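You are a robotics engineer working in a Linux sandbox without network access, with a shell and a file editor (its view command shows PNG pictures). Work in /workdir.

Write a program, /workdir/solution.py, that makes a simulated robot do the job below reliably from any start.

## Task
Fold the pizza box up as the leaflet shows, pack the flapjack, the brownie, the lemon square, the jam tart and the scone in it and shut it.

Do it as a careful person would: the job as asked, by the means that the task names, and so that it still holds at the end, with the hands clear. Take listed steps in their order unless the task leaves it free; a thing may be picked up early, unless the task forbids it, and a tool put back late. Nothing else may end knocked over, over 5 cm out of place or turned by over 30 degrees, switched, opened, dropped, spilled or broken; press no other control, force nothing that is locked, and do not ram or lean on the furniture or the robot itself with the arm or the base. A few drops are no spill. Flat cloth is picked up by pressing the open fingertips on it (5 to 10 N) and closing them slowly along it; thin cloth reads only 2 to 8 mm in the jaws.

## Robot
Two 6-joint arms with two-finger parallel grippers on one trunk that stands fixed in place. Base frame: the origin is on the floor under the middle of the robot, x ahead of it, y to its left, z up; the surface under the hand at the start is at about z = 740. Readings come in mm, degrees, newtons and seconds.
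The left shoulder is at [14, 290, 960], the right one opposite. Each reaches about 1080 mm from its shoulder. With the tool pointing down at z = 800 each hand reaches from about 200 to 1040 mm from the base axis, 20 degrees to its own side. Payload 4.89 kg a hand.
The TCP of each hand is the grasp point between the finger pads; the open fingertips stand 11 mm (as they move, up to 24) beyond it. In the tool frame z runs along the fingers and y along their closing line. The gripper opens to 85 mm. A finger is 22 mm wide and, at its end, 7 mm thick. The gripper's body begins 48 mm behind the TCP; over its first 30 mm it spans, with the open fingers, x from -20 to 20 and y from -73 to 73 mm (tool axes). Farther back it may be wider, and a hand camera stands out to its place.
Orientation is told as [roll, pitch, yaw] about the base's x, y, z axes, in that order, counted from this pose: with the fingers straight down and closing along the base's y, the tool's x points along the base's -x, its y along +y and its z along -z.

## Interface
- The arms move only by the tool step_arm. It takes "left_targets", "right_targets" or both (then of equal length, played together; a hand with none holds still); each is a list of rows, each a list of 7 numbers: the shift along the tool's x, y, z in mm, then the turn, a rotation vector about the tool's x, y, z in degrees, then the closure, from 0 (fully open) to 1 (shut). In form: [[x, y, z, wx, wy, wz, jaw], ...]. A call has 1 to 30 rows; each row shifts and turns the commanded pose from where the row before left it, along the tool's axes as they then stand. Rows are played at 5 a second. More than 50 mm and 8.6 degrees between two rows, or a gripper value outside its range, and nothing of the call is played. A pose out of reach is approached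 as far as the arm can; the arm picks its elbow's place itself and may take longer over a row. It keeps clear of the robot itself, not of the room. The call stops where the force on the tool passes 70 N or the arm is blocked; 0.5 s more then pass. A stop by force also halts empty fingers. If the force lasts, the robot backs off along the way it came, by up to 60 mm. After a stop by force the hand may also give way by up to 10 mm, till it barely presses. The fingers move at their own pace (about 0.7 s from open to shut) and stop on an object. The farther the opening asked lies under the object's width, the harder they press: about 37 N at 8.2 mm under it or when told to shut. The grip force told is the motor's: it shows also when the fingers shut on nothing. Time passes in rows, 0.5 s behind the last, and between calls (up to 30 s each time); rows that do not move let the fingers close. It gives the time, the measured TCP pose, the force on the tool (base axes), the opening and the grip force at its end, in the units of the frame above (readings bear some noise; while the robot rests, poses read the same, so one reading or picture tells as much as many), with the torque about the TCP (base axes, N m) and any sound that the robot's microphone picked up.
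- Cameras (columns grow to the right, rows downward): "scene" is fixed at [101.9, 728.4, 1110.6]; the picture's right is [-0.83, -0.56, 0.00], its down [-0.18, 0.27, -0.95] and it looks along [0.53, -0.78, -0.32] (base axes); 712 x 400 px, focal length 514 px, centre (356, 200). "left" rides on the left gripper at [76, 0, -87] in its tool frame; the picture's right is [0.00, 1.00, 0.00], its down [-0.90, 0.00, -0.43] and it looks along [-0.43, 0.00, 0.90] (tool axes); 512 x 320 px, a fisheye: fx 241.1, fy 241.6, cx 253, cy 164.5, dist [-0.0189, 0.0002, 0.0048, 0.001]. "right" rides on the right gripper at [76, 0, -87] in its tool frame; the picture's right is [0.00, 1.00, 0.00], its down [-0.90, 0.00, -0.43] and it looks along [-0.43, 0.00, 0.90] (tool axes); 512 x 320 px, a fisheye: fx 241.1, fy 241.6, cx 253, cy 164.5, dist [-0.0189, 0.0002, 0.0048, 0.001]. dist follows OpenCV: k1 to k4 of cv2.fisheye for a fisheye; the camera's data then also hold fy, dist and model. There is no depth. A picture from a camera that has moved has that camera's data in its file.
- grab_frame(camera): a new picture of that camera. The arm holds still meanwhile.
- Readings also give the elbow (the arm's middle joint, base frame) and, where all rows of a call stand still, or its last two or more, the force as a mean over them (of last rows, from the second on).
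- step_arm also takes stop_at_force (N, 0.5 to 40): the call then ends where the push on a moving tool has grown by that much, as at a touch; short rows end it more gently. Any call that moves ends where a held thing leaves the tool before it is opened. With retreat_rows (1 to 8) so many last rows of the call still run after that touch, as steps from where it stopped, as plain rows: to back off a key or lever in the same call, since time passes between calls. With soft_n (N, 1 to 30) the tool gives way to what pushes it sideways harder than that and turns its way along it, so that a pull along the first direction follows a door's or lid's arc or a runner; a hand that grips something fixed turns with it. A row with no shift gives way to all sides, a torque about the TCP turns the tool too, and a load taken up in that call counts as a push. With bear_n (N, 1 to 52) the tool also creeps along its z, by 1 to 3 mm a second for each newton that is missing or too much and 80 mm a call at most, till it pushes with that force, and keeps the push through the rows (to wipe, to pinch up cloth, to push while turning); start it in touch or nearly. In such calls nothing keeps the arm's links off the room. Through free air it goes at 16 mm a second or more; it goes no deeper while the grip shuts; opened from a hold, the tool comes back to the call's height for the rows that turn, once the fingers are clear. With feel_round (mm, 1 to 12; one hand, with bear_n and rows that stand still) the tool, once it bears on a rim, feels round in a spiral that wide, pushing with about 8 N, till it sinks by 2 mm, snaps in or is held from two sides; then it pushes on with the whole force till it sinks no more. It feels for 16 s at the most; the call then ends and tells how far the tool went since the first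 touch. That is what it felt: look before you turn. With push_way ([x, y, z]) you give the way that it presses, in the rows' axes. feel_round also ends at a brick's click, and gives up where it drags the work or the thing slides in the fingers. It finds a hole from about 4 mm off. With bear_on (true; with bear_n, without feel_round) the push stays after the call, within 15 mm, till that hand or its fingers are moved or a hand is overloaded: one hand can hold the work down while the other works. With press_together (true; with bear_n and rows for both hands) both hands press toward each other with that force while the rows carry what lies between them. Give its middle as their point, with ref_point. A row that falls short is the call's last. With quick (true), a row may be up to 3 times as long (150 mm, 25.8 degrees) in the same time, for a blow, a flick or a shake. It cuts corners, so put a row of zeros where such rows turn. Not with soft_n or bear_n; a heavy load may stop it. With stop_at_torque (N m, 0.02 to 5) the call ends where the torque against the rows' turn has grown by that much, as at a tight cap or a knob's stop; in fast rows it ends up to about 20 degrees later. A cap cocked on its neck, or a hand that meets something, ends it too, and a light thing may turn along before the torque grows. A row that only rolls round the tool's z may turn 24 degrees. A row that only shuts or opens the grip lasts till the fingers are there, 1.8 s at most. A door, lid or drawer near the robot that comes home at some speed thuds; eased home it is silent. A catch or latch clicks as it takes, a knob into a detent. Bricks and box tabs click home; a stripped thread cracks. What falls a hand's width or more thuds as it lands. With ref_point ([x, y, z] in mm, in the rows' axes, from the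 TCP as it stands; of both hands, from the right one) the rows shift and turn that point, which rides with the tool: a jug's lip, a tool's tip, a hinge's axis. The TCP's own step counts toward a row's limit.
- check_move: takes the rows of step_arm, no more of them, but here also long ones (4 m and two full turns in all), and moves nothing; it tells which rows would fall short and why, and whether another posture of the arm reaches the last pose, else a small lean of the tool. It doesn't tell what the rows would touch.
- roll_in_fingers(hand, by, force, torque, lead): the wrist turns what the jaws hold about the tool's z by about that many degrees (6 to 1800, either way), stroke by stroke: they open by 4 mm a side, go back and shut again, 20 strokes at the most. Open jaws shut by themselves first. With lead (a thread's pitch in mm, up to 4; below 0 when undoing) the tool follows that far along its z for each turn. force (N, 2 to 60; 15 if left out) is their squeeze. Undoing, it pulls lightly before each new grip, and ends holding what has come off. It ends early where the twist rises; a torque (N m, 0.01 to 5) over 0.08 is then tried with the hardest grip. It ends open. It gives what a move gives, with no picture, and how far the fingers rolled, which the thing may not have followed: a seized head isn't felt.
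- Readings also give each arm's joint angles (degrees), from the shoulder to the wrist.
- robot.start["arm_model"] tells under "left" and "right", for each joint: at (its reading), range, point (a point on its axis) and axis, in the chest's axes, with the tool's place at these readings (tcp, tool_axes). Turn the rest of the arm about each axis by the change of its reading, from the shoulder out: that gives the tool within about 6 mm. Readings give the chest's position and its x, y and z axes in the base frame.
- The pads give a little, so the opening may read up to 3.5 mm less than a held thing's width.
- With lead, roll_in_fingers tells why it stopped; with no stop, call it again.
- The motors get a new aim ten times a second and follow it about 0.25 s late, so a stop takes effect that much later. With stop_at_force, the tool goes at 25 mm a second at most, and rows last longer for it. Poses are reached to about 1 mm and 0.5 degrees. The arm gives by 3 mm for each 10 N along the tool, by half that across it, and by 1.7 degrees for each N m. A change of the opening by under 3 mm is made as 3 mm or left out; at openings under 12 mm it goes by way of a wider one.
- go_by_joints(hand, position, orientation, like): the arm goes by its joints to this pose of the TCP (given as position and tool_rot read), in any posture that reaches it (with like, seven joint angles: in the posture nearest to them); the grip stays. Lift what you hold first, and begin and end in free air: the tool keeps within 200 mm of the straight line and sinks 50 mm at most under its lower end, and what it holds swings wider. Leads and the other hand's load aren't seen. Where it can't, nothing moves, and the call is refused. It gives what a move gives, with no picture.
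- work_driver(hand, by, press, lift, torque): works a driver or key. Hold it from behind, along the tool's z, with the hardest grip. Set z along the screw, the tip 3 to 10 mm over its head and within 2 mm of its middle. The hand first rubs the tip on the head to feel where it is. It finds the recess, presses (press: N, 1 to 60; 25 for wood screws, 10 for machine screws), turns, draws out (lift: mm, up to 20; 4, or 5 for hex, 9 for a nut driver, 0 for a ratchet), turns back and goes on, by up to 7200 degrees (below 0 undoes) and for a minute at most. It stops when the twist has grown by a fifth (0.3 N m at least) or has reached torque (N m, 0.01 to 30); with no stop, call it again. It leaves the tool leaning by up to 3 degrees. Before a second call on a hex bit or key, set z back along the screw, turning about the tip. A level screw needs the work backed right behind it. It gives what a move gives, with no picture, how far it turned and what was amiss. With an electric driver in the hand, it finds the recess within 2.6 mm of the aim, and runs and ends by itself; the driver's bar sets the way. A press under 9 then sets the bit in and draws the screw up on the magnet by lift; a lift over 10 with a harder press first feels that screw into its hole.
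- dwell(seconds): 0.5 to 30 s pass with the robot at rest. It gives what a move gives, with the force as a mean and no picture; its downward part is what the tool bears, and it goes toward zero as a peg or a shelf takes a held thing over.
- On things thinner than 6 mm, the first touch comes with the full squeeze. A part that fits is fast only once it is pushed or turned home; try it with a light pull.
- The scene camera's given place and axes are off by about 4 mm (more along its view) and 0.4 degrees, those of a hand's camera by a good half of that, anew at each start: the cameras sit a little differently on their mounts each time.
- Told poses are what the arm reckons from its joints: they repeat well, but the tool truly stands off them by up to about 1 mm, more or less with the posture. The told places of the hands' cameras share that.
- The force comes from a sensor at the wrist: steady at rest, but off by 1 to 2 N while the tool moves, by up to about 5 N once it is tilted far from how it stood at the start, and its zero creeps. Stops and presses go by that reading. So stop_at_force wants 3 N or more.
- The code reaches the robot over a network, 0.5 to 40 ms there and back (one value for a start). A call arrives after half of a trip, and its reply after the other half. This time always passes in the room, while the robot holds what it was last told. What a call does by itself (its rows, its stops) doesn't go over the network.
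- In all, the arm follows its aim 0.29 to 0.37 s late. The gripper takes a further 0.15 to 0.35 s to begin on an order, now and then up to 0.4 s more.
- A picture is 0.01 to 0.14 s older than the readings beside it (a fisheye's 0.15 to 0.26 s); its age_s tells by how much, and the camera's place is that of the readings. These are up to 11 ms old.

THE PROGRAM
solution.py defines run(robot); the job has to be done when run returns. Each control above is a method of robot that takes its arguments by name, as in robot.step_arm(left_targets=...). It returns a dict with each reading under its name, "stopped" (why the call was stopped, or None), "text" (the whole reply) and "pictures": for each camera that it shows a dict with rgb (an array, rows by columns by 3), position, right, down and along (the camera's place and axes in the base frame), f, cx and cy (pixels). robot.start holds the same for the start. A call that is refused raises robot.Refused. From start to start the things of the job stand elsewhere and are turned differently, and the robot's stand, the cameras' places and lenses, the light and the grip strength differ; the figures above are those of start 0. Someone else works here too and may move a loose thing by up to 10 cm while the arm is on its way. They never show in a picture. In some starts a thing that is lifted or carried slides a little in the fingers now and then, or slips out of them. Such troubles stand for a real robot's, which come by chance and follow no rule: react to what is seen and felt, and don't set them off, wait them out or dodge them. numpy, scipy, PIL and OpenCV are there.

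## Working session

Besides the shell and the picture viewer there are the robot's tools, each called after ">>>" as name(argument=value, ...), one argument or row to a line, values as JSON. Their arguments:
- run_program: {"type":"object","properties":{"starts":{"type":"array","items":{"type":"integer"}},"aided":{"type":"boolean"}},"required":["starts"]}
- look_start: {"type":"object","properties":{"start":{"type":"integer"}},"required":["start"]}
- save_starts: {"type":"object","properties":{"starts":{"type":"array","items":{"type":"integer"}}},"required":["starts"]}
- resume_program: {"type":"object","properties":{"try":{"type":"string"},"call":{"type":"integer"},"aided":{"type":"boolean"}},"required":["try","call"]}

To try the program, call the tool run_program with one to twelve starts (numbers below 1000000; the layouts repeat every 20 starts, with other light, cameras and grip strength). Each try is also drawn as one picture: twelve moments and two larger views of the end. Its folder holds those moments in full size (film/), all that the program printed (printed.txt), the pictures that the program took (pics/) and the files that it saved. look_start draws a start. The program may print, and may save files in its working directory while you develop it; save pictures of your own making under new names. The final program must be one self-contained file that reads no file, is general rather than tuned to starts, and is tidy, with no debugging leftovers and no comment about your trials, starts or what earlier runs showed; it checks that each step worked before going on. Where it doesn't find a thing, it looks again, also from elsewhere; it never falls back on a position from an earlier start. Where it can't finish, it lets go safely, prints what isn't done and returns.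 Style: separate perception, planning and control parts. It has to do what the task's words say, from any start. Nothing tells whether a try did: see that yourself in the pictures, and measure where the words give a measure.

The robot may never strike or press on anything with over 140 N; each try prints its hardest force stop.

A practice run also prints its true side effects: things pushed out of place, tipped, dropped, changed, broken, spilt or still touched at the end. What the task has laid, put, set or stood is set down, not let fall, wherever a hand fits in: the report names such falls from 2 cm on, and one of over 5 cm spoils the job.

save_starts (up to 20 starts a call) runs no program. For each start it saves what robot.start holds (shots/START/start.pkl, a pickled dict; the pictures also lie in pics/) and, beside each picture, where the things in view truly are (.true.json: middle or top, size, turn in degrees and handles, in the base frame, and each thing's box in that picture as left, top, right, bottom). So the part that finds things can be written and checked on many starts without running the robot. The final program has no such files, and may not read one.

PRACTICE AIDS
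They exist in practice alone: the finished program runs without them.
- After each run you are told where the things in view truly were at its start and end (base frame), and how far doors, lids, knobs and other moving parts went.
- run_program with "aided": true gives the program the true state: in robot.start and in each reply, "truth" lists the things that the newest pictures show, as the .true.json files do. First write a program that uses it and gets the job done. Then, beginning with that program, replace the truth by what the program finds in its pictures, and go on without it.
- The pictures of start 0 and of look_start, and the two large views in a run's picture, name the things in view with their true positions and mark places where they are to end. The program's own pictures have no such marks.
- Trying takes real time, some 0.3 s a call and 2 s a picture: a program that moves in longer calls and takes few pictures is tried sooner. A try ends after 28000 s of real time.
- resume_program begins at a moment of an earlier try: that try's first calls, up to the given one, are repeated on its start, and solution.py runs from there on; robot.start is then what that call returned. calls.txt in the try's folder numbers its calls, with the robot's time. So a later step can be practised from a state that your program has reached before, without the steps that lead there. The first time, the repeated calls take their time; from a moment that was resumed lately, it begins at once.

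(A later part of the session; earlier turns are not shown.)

```bash
cd /workdir; ls; ls w
```

```text
__pycache__
pics
runs
shots
solution.py
start0
w
a.py
b.py
c1.py
cam.py
ctl.py
e1.py
e10.py
e11.py
e12.py
e2.py
e3.py
e4.py
e5.py
e6.py
e7.py
e8.py
e9.py
fake.py
fold.py
kin.py
leaf.png
lib0.py
lib1.py
mk.sh
sc0.png
sc1.png
t.png
top.png
v3.py
```

```bash
cd /workdir/w; cat ctl.py; cat fold.py; cat mk.sh
```

```text
import re
import numpy as np, cv2
from scipy.spatial.transform import Rotation as Rot
np.set_printoptions(precision=1,suppress=True,linewidth=200)
DOWN=np.diag([-1.,1.,-1.]); OPEN=85.3; CARD=2.75
class Trouble(Exception): pass
def sind(a): return np.sin(np.radians(a))
def cosd(a): return np.cos(np.radians(a))
def turn(x=0.,y=0.,z=0.): return Rot.from_rotvec([x,y,z],degrees=True).as_matrix()
def facing(yaw,lean_x=0.,lean_y=0.): return turn(-lean_y,lean_x)@turn(z=yaw)@DOWN
def tip_length(gap): return np.sqrt(57.15**2-(gap/2-6.7)**2)-32.85
class Pose:
    def __init__(s,p,R,gap): s.p=np.array(p,float); s.R=R; s.gap=float(gap)
    def shifted(s,x=0.,y=0.,z=0.,gap=None): return Pose(s.p+[x,y,z],s.R,s.gap if gap is None else gap)
def at_tip(point,R,gap,toward=None):
    side=0. if toward is None else np.sign(R[:,1]@toward)*gap/2
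    return Pose(np.array(point,float)-R@[0,side,tip_length(gap)],R,gap)
class Frame:
    def __init__(s,x,y,z,yaw): s.o=np.array([x,y,z],float); s.yaw=yaw; s.R=turn(z=yaw)
    def point(s,p): return s.o+np.asarray(p,float)@s.R.T
    def local(s,p): return (np.asarray(p,float)-s.o)@s.R
    def pose(s,q): return Pose(s.point(q.p),s.R@q.R,q.gap)
    def poses(s,qs): return [s.pose(q) for q in qs]
class Rig:
    def __init__(s,robot):
        s.robot=robot; s.now=robot.start; s.T={}; s.n=0; s.upd()
        s.aim={h:s.pose(h) for h in ('left','right')}
        for q in s.aim.values():
            if q.gap<2: q.gap=0.
    def upd(s):
        for t in s.now.get('truth') or []: s.T[t['name'].replace('pizza box ','')]=t
    def pose(s,h):
        return Pose(s.now[h+'_position'],Rot.from_euler('xyz',s.now[h+'_tool_rot'],degrees=True).as_matrix()@DOWN,min(OPEN,s.now[h+'_finger_gap']))
    def force(s,h): return np.array(s.now.get(h+'_mean force') or s.now[h+'_ft_force'],float)
    def fine(s,h,path,step,spin):
        out=[]; a=s.aim[h]
        for b in path:
            w=Rot.from_matrix(a.R.T@b.R).as_rotvec(degrees=True)
            n=int(max(1,np.ceil(np.linalg.norm(b.p-a.p)/step-1e-6),np.ceil(np.linalg.norm(w)/spin)))
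            out+=[Pose(a.p+(b.p-a.p)*i/n,a.R@turn(*(w*i/n)),b.gap) for i in range(1,n+1)]
            a=b
        return out
    def rows(s,h,poses):
        out=[]; a=s.aim[h]
        for b in poses:
            out.append([*map(float,a.R.T@(b.p-a.p)),*map(float,Rot.from_matrix(a.R.T@b.R).as_rotvec(degrees=True)),float(np.clip(1-b.gap/OPEN,0,1))]); a=b
        s.aim[h]=a
        return out
    def play(s,paths,step,spin,**opt):
        while any(paths.values()):
            paths={h:s.fine(h,p,step,spin) for h,p in paths.items()}
            n=max(map(len,paths.values()))
            for p in paths.values(): p+=p[-1:]*(n-len(p))
            s.now=s.robot.step_arm(**{h+'_targets':s.rows(h,p[:30]) for h,p in paths.items()},**opt); s.n+=1; s.upd()
            extra=[l for l in s.now['text'].split('\n') if not l.startswith(('left_','right_','chest','clock','left joints','right joints','stops so far'))]
            if extra: print('  NOTE',s.n,[e[:200] for e in extra])
            done=30
            if s.now['stopped']:
                for h in paths: s.sync(h)
                if 'left the tool' in s.now['text']: done=int(re.search(r'row (\d+)',s.now['text'])[1])-1
                elif 'stop_at_force' in opt: return True
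                else: raise Trouble('stop')
            if 'out of reach' in s.now['text']: raise Trouble('reach')
            paths={h:p[done:] for h,p in paths.items()}
        return False
    def sync(s,h):
        q=s.pose(h); s.aim[h]=Pose(q.p,q.R,s.aim[h].gap)
    def move(s,h,*path,step=48.,spin=8.4,**opt): return s.play({h:path},step,spin,**opt)
    def move_both(s,paths,step=48.,spin=8.4,**opt): return s.play(paths,step,spin,**opt)
    def bear(s,h,newtons,rows=3):
        a=s.aim[h]; s.move(h,*[a]*rows,bear_n=newtons,bear_on=True,push_way=[float(v) for v in a.R.T@[0,0,-1]]); s.sync(h)
    # dev
    def shot(s,c,name=None):
        o=s.robot.grab_frame(camera=c); s.now={**s.now,**o}; s.upd(); s.n+=1
        return o['pictures'][c]
    def ang(s):
        seen={t['name'] for t in s.now.get('truth') or []}; out=[]; old=s.__dict__.setdefault('old',{})
        for k,t in sorted(s.T.items()):
            if 'now' in t and abs(t['now']-old.get(k,0))>.9:
                old[k]=t['now']; out.append(''.join(w[0] for w in k.split()).upper().replace('LS','FAR').replace('RS','NEAR')+'=%.0f'%t['now'])
        return ' '.join(out)
    def log(s,tag,h=None):
        b=s.T.get('pizza box',{}); c=b.get('centre',[0,0,0])
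        print(s.n,'t%.0f'%s.now['clock'],tag,'' if h is None else 'F%s g%.0f'%(s.force(h),s.now[h+'_finger_gap']),s.ang(),'box',int(c[0]),int(c[1]),b.get('yaw'),b.get('tilt') or '')
    def truebox(s):
        b=s.T['pizza box']; return Frame(b['centre'][0],b['centre'][1],740.,(b['yaw']%360)-180)
X=np.array([1.,0,0]); Y=np.array([0,1.,0]); Z=np.array([0,0,1.])
class Crease:
    def __init__(s,at,out,width): s.at=np.array([*at,0.]); s.out=np.array(out,float); s.width=width; s.along=np.abs(np.cross(s.out,Z))
    def point(s,u,z,along=0.): return s.at+u*s.out+z*Z+along*s.along
    def tool(s,yaw,lean=4.): return facing(yaw,*(lean*s.out[:2]))
    def finger(s,u,z,along,R,gap=OPEN): return at_tip(s.point(u,z,along),R,gap,s.out)
def pin(rig,box,h,xy,R,N=40):
    q=box.pose(at_tip([*xy,CARD],R,0))
    rig.move(h,q.shifted(z=25),q.shifted(z=8),q.shifted(z=2),q.shifted(z=-3),q.shifted(z=-8))
    rig.bear(h,N,5); rig.log('pin',h)
def unpin(rig,h,z=40):
    rig.sync(h); rig.move(h,rig.aim[h].shifted(z=z)); rig.sync(h)
def pry(rig,box,h,cr,along,R,push,peak):
    F=lambda u,z: box.pose(cr.finger(u,z,along,R))
    def felt():
        q=rig.pose(h); side=np.sign(R[:,1]@cr.out)*OPEN/2
        p=box.local(q.p+q.R@[0,side,tip_length(OPEN)]); return (p-cr.at)@cr.out,p[2]
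    w=cr.width; out=box.R@cr.out
    rig.move(h,F(w+4,20),F(w+4,5),F(w+4,5),F(w+4,5)); f0=rig.force(h)
    r=w-push/2.2
    rig.move(h,F(w+4,1),F(w+3,-2),F(w,-2),F(w-3,-2),F(r,-2),F(r,-2)); rig.log('in u=%.1f z=%.1f'%felt(),h)
    rig.move(h,F(r,1),F(r,4),F(r,4),F(r,4)); rig.log('up u=%.1f z=%.1f'%felt(),h)
    r-=np.clip((push-(rig.force(h)-f0)@out)/2.2,-3,4)
    for a0,a1 in ((5,20),(20,peak)):
        rig.move(h,*[F(r*cosd(a)+0,r*sind(a)) for a in np.linspace(a0,a1,int((a1-a0)/5)+1)]); rig.log('pry u=%.1f z=%.1f'%felt(),h)
    rig.move(h,F(w*cosd(peak)+4,w*sind(peak)),F(w+3,w*sind(peak)-6),F(w+3,8))
def sweep_path(cr,along,R,start,peak,gap=OPEN):
    L=cr.width; r=.72*L; out=[]
    for a in np.linspace(start,peak,int((peak-start)/8)+2):
        if a<90: u,z=L*cosd(a)+1.4*sind(a),min(r,L*sind(a)+1.4-10)
        else: u,z=r*cosd(a)+1.4*sind(a),r*sind(a)+1.4-1.4*cosd(a)
        out.append(cr.finger(u,max(z,3),along,R,gap))
    return out
def ear_path(side,end,R,gap=44,z=27.,x0=96.):
    """inner finger's tip round the ear's crease; a inward of it, b along the flat ear"""
    yh=88. if end>0 else -89.; inward=-side*X
    def P(a,b,g=gap,x=x0):
        tip=np.array([side*(x-a),yh+end*b,z]); return at_tip(tip,R,g,inward)
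    lead=18*R[0,2]/R[2,2]*-side
    sweep=[P(-27-2*lead,36),P(-6-lead,38),P(8-lead,35),P(19-lead,24),P(27-lead,10),P(30-lead,-4),P(28,-16),P(26,-22)]
    pinch=lambda g:P(g/2+1.4,-22,g,86.5-z*R[0,2]/R[2,2]*-side)
    return sweep,pinch
def felt(rig,box,h,cr):
    q=rig.pose(h); side=np.sign(q.R[:,1]@box.R@cr.out)*q.gap/2
    p=box.local(q.p+q.R@[0,side,tip_length(q.gap)]); return (p-cr.at)@cr.out,p[2]
def swing_path(cr,along0,along1,R,peak,start=12.):
    L=cr.width; r=.72*L; out=[]
    for a in np.linspace(start,peak,int((peak-start)/8)+2):
        if a<90: u,z=L*cosd(a)+1.4*sind(a)-np.interp(a,[start,45,70],[6,4,0]),np.clip(L*sind(a)-9,1,r)
        else: u,z=r*cosd(a)+1.4*sind(a),max(3,r*sind(a)+1.4-1.4*cosd(a))
        out.append(cr.finger(u,z,np.interp(a,[55,100],[along0,along1]),R))
    return out
def fold_panel(rig,h,cr,y1,y2,yaw,peak,hold=5):
    box=rig.truebox(); R=cr.tool(yaw); w=cr.width
    rig.move(h,box.pose(cr.finger(w+6,70,y1,R)))
    pry(rig,box,h,cr,y1,R,19,40); rig.log('rest')
    box=rig.truebox(); P=box.poses(swing_path(cr,y1,y2,R,peak))
    rig.move(h,box.pose(cr.finger(w+3,1,y1,R)),P[0],*P,*[P[-1]]*hold); rig.log('peak %.1f %.1f'%felt(rig,box,h,cr),h)
    back=[q for q,a in zip(P,np.linspace(12,peak,len(P))) if a>.59*peak-18][::-2]
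    rig.move(h,*back,back[-1].shifted(z=50)); rig.log('rest')
def lid_axes(phi): return np.array([0,cosd(phi),sind(phi)]),np.array([0,-sind(phi),cosd(phi)])
LID_HINGE=np.array([0,-91.5,49.9])
def astride(phi,gap,alpha,gamma,x=-30.,s=140.):
    along,out=lid_axes(phi); y=-(cosd(alpha)*X+sind(alpha)*out); z=-(cosd(gamma)*(cosd(alpha)*out-sind(alpha)*X)+sind(gamma)*along)
    R=np.column_stack([np.cross(y,z),y,z])
    return at_tip(LID_HINGE+x*X+s*along+(1.4+11*abs(sind(gamma))*cosd(alpha))*out,R,gap,X)
def on_lid(wall,lid,s,n):
    e=lambda a: np.array([-cosd(a),sind(a)])
    return np.array([-91.5,1.4])+48.5*e(wall)+s*e(wall+lid)+n*e(wall+lid+90)
#!/bin/bash
cd /workdir/w; cat ctl.py fold.py "$@" > ../solution.py; python3 -m py_compile ../solution.py
```

```bash
cd /workdir/w; for f in e1 e2 e3 e5 e9 e10 e11 e12; do echo "#### $f"; cat $f.py; done
```

```text
#### e1
LEAN=40
def stage(t): print('==',t)
def side_wall(rig,h,s,y1,y2,yaw):
    box=rig.truebox(); cr=Crease((s*86.5,0),s*X,48.5); R=cr.tool(yaw)
    rig.move(h,box.pose(cr.finger(55,70,y1,R)))
    pry(rig,box,h,cr,y1,R,19,40); rig.log('rest')
    box=rig.truebox()
    P=box.poses(sweep_path(cr,y2,R,15,156))
    rig.move(h,box.pose(cr.finger(52,5,y2,R)),*P[:5]); rig.log('sweep',h)
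    rig.move(h,*P[5:],*[P[-1]]*5); rig.log('peak %.1f %.1f'%felt(rig,box,h,cr),h)
    rig.move(h,*P[::-2][1:4],box.pose(cr.finger(25,45,y2,R)),box.pose(cr.finger(25,80,y2,R))); rig.log('rest')
def run(robot):
    rig=Rig(robot)
    try: work(rig)
    except Trouble as e: print('TROUBLE',e); rig.log('end')
def work(rig):
    box=rig.truebox()
    stage('far side')
    RH=facing(0,0,-40); LH=facing(0,0,35)
    rig.move_both({'left':[box.pose(at_tip([93,60,150],facing(-90),OPEN))],'right':[box.pose(at_tip([-30,-120,200],facing(0,0,-30),0)),box.pose(at_tip([-30,-15,60],RH,0))]})
    pin(rig,box,'right',(-30,-15),RH)
    side_wall(rig,'left',1,0,45,-90)
    stage('near side')
    unpin(rig,'right',80); box=rig.truebox()
    rig.move_both({'left':[box.pose(at_tip([25,15,80],LH,0))],'right':[box.pose(at_tip([-93,-80,100],facing(0,0,-30),OPEN)),box.pose(at_tip([-93,-40,80],facing(90,-4),OPEN))]})
    pin(rig,box,'left',(25,15),LH)
    side_wall(rig,'right',-1,0,-45,90)
    stage('near front ear')
    box=rig.truebox(); sw,pinch=ear_path(-1,1,facing(-90,0,-LEAN)); sw=box.poses(sw)
    unpin(rig,'left',20); LH=facing(-110,10,20)
    rig.move('left',box.pose(at_tip([30,15,30],LH,0))); pin(rig,box,'left',(30,15),LH,25)
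    rig.move('right',box.pose(at_tip([-140,0,90],facing(0,0,-10),42)),sw[0].shifted(z=50),sw[0])
    for q in sw[1:]: rig.move('right',q,step=10); rig.log('ear','right')
    for g in (25,14,8): rig.move('right',box.pose(pinch(g)),box.pose(pinch(g))); rig.log('pinch','right')
    rig.move('right',box.pose(pinch(60)),box.pose(pinch(60)),box.pose(pinch(60)).shifted(z=50)); rig.log('rest')
    rig.shot('scene')
#### e2
def stage(t): print('==',t)
def run(robot):
    rig=Rig(robot)
    try: work(rig)
    except Trouble as e: print('TROUBLE',e); rig.log('end')
def ear(rig,h,side,end,R):
    box=rig.truebox(); sw,pinch=ear_path(side,end,R); sw=box.poses(sw)
    rig.move(h,sw[0].shifted(z=50),sw[0]); f0=rig.force(h); rig.log('start',h)
    for q in sw[1:]: rig.move(h,q,step=10); rig.log('ear',h)
    for g in (25,14,8): rig.move(h,box.pose(pinch(g)),box.pose(pinch(g))); rig.log('pinch',h)
    rig.move(h,box.pose(pinch(8)).shifted(gap=50),box.pose(pinch(8)).shifted(gap=50),box.pose(pinch(8)).shifted(z=55,gap=50)); rig.log('rest')
def work(rig):
    box=rig.truebox(); rig.aim['left'].gap=0; rig.aim['right'].gap=OPEN
    RH=facing(0,0,-40)
    unpin(rig,'left',80)
    rig.move_both({'left':[box.pose(at_tip([120,124,90],facing(-90),44))],'right':[box.pose(at_tip([0,-15,70],RH,0))]})
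    pin(rig,box,'right',(0,-15),RH)
    stage('far front ear'); ear(rig,'left',1,1,facing(-90))
    stage('near front ear'); ear(rig,'left',-1,1,facing(-90,20))
    rig.shot('scene')
#### e3
def stage(t): print('==',t)
def run(robot):
    rig=Rig(robot)
    try: work(rig)
    except Trouble as e: print('TROUBLE',e); rig.log('end')
def work(rig):
    box=rig.truebox(); rig.aim['right'].gap=0; rig.aim['left'].gap=OPEN; h='left'
    e=lambda a: np.array([cosd(a),sind(a)])
    def G(wall,curl,gap,back=0):
        y,z=np.array([91.5,1.4])+54.5*e(wall)+(27+back)*e(wall+curl)
        return box.pose(at_tip([0,y,z],facing(0,0,90-wall-curl),gap))
    rig.move(h,rig.aim[h].shifted(z=35),G(0,84,30,35),G(0,84,30,35),G(0,84,30)); rig.move(h,G(0,84,0),G(0,84,0)); rig.log('grip',h)
    rig.move(h,*[G(a,84-a/5,0) for a in range(8,33,8)]); rig.log('lift',h)
    rig.move(h,*[G(a,84-a/5,0) for a in range(40,57,8)]); rig.log('lift',h)
    rig.move(h,G(40,80,0),G(26,82,0),G(26,82,40),G(26,82,40),G(26,82,40),G(26,82,40,32)); rig.log('rest',h)
    F=lambda y,z,lean,g=OPEN: box.pose(at_tip([0,y,z],facing(0,0,lean),g,Y))
    rig.move(h,F(165,95,10),F(165,40,30),F(150,8,30))
    rig.move(h,F(130,9,30),F(122,18,30),F(114,27,33)); rig.log('raise',h)
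    rig.move(h,F(104,34,36),F(94,38,40)); rig.log('raise',h)
    rig.move(h,F(94,38,40,46),F(94,38,40,46)); rig.log('straddle',h)
    rig.shot('scene'); rig.shot('right'); rig.shot('left'); rig.log('seen')
    for z,lean,g in [(38,30,46),(38,20,42),(38,10,38),(38,0,34),(32,0,30),(27,0,24),(24,0,17),(24,0,10)]:
        rig.move(h,F(94,z,lean,g),F(94,z,lean,g),spin=5); rig.log('roll %d %d %d'%(z,lean,g),h)
    rig.shot('scene'); rig.shot('right'); rig.shot('left'); rig.log('seen')
#### e5
def stage(t): print('==',t)
def run(robot):
    rig=Rig(robot)
    try: work(rig)
    except Trouble as e: print('TROUBLE',e); rig.log('end')
def ear(rig,h,side,end,R):
    box=rig.truebox(); sw,pinch=ear_path(side,end,R,x0=86.5); sw=box.poses(sw)
    rig.move(h,sw[0].shifted(z=50),sw[0]); rig.log('start',h)
    rig.move(h,*sw[1:5],step=10); rig.log('ear',h)
    rig.move(h,*sw[5:],step=10); rig.log('ear',h)
    rig.move(h,*[box.pose(pinch(6))]*6); rig.log('pinch',h)
    rig.move(h,*[box.pose(pinch(6)).shifted(gap=70)]*3,box.pose(pinch(6)).shifted(z=55,gap=70)); rig.log('rest')
def work(rig):
    box=rig.truebox(); rig.aim['right'].gap=0; rig.aim['left'].gap=50
    stage('back ears')
    C=lambda z,g: box.pose(at_tip([0,88,z],facing(0),g))
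    rig.move('right',box.pose(at_tip([50,-100,120],facing(0,0,-20),44)),box.pose(at_tip([90,-125,90],facing(90),44)))
    rig.move('left',C(10,40),C(10,40),C(8,0),C(8,0),C(8,0),C(-3,0)); rig.bear('left',30); rig.log('hold','left')
    ear(rig,'right',1,-1,facing(90))
    ear(rig,'right',-1,-1,facing(90))
    rig.shot('scene'); rig.shot('right'); rig.shot('left'); rig.log('seen')
#### e9
def stage(t): print('==',t)
def run(robot):
    rig=Rig(robot)
    try: work(rig)
    except Trouble as e: print('TROUBLE',e); rig.log('end')
def work(rig):
    box=rig.truebox(); rig.aim['right'].gap=OPEN; rig.aim['left'].gap=0; h='right'
    stage('lid')
    e=lambda a: np.array([-cosd(a),sind(a)])
    def G(a,gap,up=0):
        y,z=np.array([-91.5,1.4])+(221.5-min(a,20)/13)*e(a)+(12+up)*e(1.1*a+93)
        return box.pose(at_tip([0,y,z],facing(0,0,3+1.1*a+min(a,15)/5),gap))
    rig.move(h,G(0,40,40),G(0,40),G(0,0),G(0,0),G(0,0)); rig.log('grip',h)
    rig.move(h,*[G(a,0) for a in range(5,56,5)],G(55,0),G(55,0)); rig.log('lift',h)
    rig.move(h,*[G(a,0) for a in range(50,14,-7)],*[G(15,40)]*3,G(15,40,50)); rig.shot('scene'); rig.log('rest',h)
    RH=facing(0,0,-40)
    T=lambda y,z: box.pose(at_tip([0,y,z],RH,0))
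    F=lambda a: T(*(np.array([-91.5,1.4])+203*e(a)))
    rig.move(h,T(-340,140),T(-340,25),F(7)); rig.log('under',h)
    rig.move(h,*[F(a) for a in range(14,71,8)]); rig.log('push',h)
    rig.move(h,*[F(a) for a in range(78,103,8)],*[F(102)]*8); rig.log('up',h)
    rig.shot('scene'); rig.shot('right'); rig.shot('left'); rig.log('seen')
    rig.move(h,*[F(a) for a in range(90,19,-10)]); rig.log('rest',h)
    rig.shot('scene'); rig.shot('right'); rig.shot('left'); rig.log('seen')
    rig.move(h,*[F(a) for a in range(30,91,10)])
    O=lambda a,r=152: T(*(np.array([-91.5,49.9])+r*e(a)+8*e(a-90)))
    for b in (110,130,150): rig.move(h,O(b-10),O(b)); rig.log('over %d'%b,h)
    rig.shot('scene'); rig.shot('right'); rig.shot('left'); rig.log('seen')
#### e10
def stage(t): print('==',t)
def run(robot):
    rig=Rig(robot)
    try: work(rig)
    except Trouble as e: print('TROUBLE',e); rig.log('end')
def work(rig):
    box=rig.truebox(); rig.aim['right'].gap=0; rig.aim['left'].gap=0; h='right'
    e=lambda a: np.array([-cosd(a),sind(a)])
    RH=facing(0,0,-40); LH=facing(0,0,55)
    T=lambda y,z: box.pose(at_tip([0,y,z],RH,0))
    O=lambda a,r=140,up=6: T(*(np.array([-91.5,49.9])+r*e(a)+up*e(a-90)))
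    L=lambda y,z: box.pose(at_tip([0,y,z],LH,0))
    rig.move('left',L(100,75),L(88,72),L(80,72),L(80,72)); rig.log('guide','left')
    for b in (167,171): rig.move(h,O(b),O(b)); rig.log('over %d'%b,h)
    rig.move('left',L(100,75),L(160,110)); rig.log('away','left')
    for b in (175,179,182,185,188): rig.move(h,O(b),O(b)); rig.log('over %d'%b,h)
    rig.shot('scene'); rig.shot('right'); rig.shot('left'); rig.log('seen')
    for b in (182,178,174,166,155): rig.move(h,O(b),O(b)); rig.log('back %d'%b,h)
    rig.shot('scene'); rig.shot('right'); rig.shot('left'); rig.log('seen')
#### e11
def stage(t): print('==',t)
def run(robot):
    rig=Rig(robot)
    try: work(rig)
    except Trouble as e: print('TROUBLE',e); rig.log('end')
def work(rig):
    box=rig.truebox(); rig.aim['right'].gap=70; rig.aim['left'].gap=0; h='right'
    stage('near wing')
    LH=facing(0,0,35)
    rig.sync('left'); rig.move('left',rig.aim['left'].shifted(z=9,gap=40),rig.aim['left'].shifted(z=9,gap=40),rig.aim['left'].shifted(z=90,gap=40))
    rig.move_both({'left':[box.pose(at_tip([35,-215,80],LH,0))],'right':[box.pose(at_tip([-90,-230,90],facing(90),OPEN))]})
    pin(rig,box,'left',(35,-215),LH)
    fold_panel(rig,h,Crease((-82,0),-X,41.5),-215,-262,90,95,1)
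    stage('far wing')
    unpin(rig,'left',30); box=rig.truebox()
    rig.move(h,box.pose(at_tip([0,-300,100],facing(90),OPEN)))
    rig.move_both({'left':[box.pose(at_tip([-35,-215,30],LH,0))],'right':[box.pose(at_tip([90,-290,90],facing(90),OPEN))]})
    pin(rig,box,'left',(-35,-215),LH)
    fold_panel(rig,h,Crease((82,0),X,41.5),-215,-262,90,180)
    stage('flap')
    unpin(rig,'left',30); box=rig.truebox()
    rig.move_both({'left':[box.pose(at_tip([10,-200,30],LH,0))],'right':[box.pose(at_tip([0,-315,90],facing(0),OPEN))]})
    pin(rig,box,'left',(10,-200),LH)
    fold_panel(rig,h,Crease((0,-313),-Y,41.5),10,-48,0,180)
    stage('lid')
    unpin(rig,'left',70); box=rig.truebox(); LH=facing(0,0,45)
    q=box.pose(at_tip([0,87,52],LH,0)); rig.move('left',q.shifted(z=30),q.shifted(z=8),q.shifted(z=2),q.shifted(z=-3)); rig.bear('left',30); rig.log('hold','left')
    e=lambda a: np.array([-cosd(a),sind(a)])
    def G(a,gap,up=0):
        y,z=np.array([-91.5,1.4])+(221.5-min(a,20)/13)*e(a)+(12+up)*e(1.1*a+93)
        return box.pose(at_tip([0,y,z],facing(0,0,3+1.1*a+min(a,15)/5),gap))
    rig.move(h,G(0,40,40),G(0,40),G(0,0),G(0,0),G(0,0)); rig.log('grip',h)
    rig.move(h,*[G(a,0) for a in range(5,56,5)],G(55,0),G(55,0)); rig.log('lift',h)
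    rig.move(h,*[G(a,0) for a in range(50,14,-7)],*[G(15,40)]*3,G(15,40,50)); rig.log('rest',h)
    RH=facing(0,0,-40)
    T=lambda y,z: box.pose(at_tip([0,y,z],RH,0))
    F=lambda a: T(*(np.array([-91.5,1.4])+203*e(a)))
    rig.move(h,T(-340,140),T(-340,25),F(7),*[F(a) for a in range(14,103,8)],*[F(102)]*8); rig.log('up',h)
    rig.move(h,*[F(a) for a in range(90,19,-10)],T(-330,80)); rig.log('rest',h)
    stage('close')
    T=lambda y,z: box.pose(at_tip([-30,y,z],facing(90,0,-45),OPEN,X))
    F=lambda a: T(*(np.array([-91.5,1.4])+200*e(a)))
    rig.move(h,T(-330,90),*[F(a) for a in range(24,97,8)]); rig.log('up',h)
    V=lambda *a,**k: box.pose(astride(*a,**k))
    rig.move(h,V(80,OPEN,10,28),V(72,OPEN,25,15),V(68,OPEN,30,10)); rig.log('astride',h)
    rig.shot('scene'); rig.shot('right'); rig.shot('left'); rig.log('seen')
    for g in (72,62,55): rig.move(h,*[V(68,g,30,10)]*2); rig.log('squeeze',h)
    for phi in (58,48,38,30): rig.move(h,V(phi+4,55,30,10),V(phi,55,30,10)); rig.log('down %d'%phi,h)
    rig.move(h,*[V(30,80,30,10)]*3); rig.log('open',h)
    rig.shot('scene'); rig.shot('right'); rig.shot('left'); rig.log('seen')
    for phi in (34,38,42): rig.move(h,*[V(phi,80,30,10)]*3); rig.log('back %d'%phi,h)
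#### e12
def stage(t): print('==',t)
def run(robot):
    rig=Rig(robot)
    try: work(rig)
    except Trouble as e: print('TROUBLE',e); rig.log('end')
def work(rig):
    box=Frame(455,202,740,2); rig.aim['right'].gap=0; rig.aim['left'].gap=0; h='right'
    R=facing(0,-17,0)
    def P(wall,lid,x,s=125,n=26): return box.pose(Pose(np.array([-x,*on_lid(wall,lid,s,n)])-R@[-11,0,tip_length(0)],R,0))
    rig.aim[h]=P(88,26,80)
    for x in (76,72): rig.move(h,*[P(88,26,x)]*2); rig.log('squeeze %d'%x,h)
    for l in (38,46,54,62,68): rig.move(h,P(88,l-4,72),P(88,l,72)); rig.log('down %d'%l,h)
    rig.shot('scene'); rig.shot('right'); rig.shot('left'); rig.log('seen')
    rig.move(h,P(88,68,100),P(88,68,100)); rig.log('free',h)
    rig.move(h,*[P(88,68,100)]*15); rig.log('wait','left')
    rig.shot('scene'); rig.shot('right'); rig.shot('left'); rig.log('seen')
```

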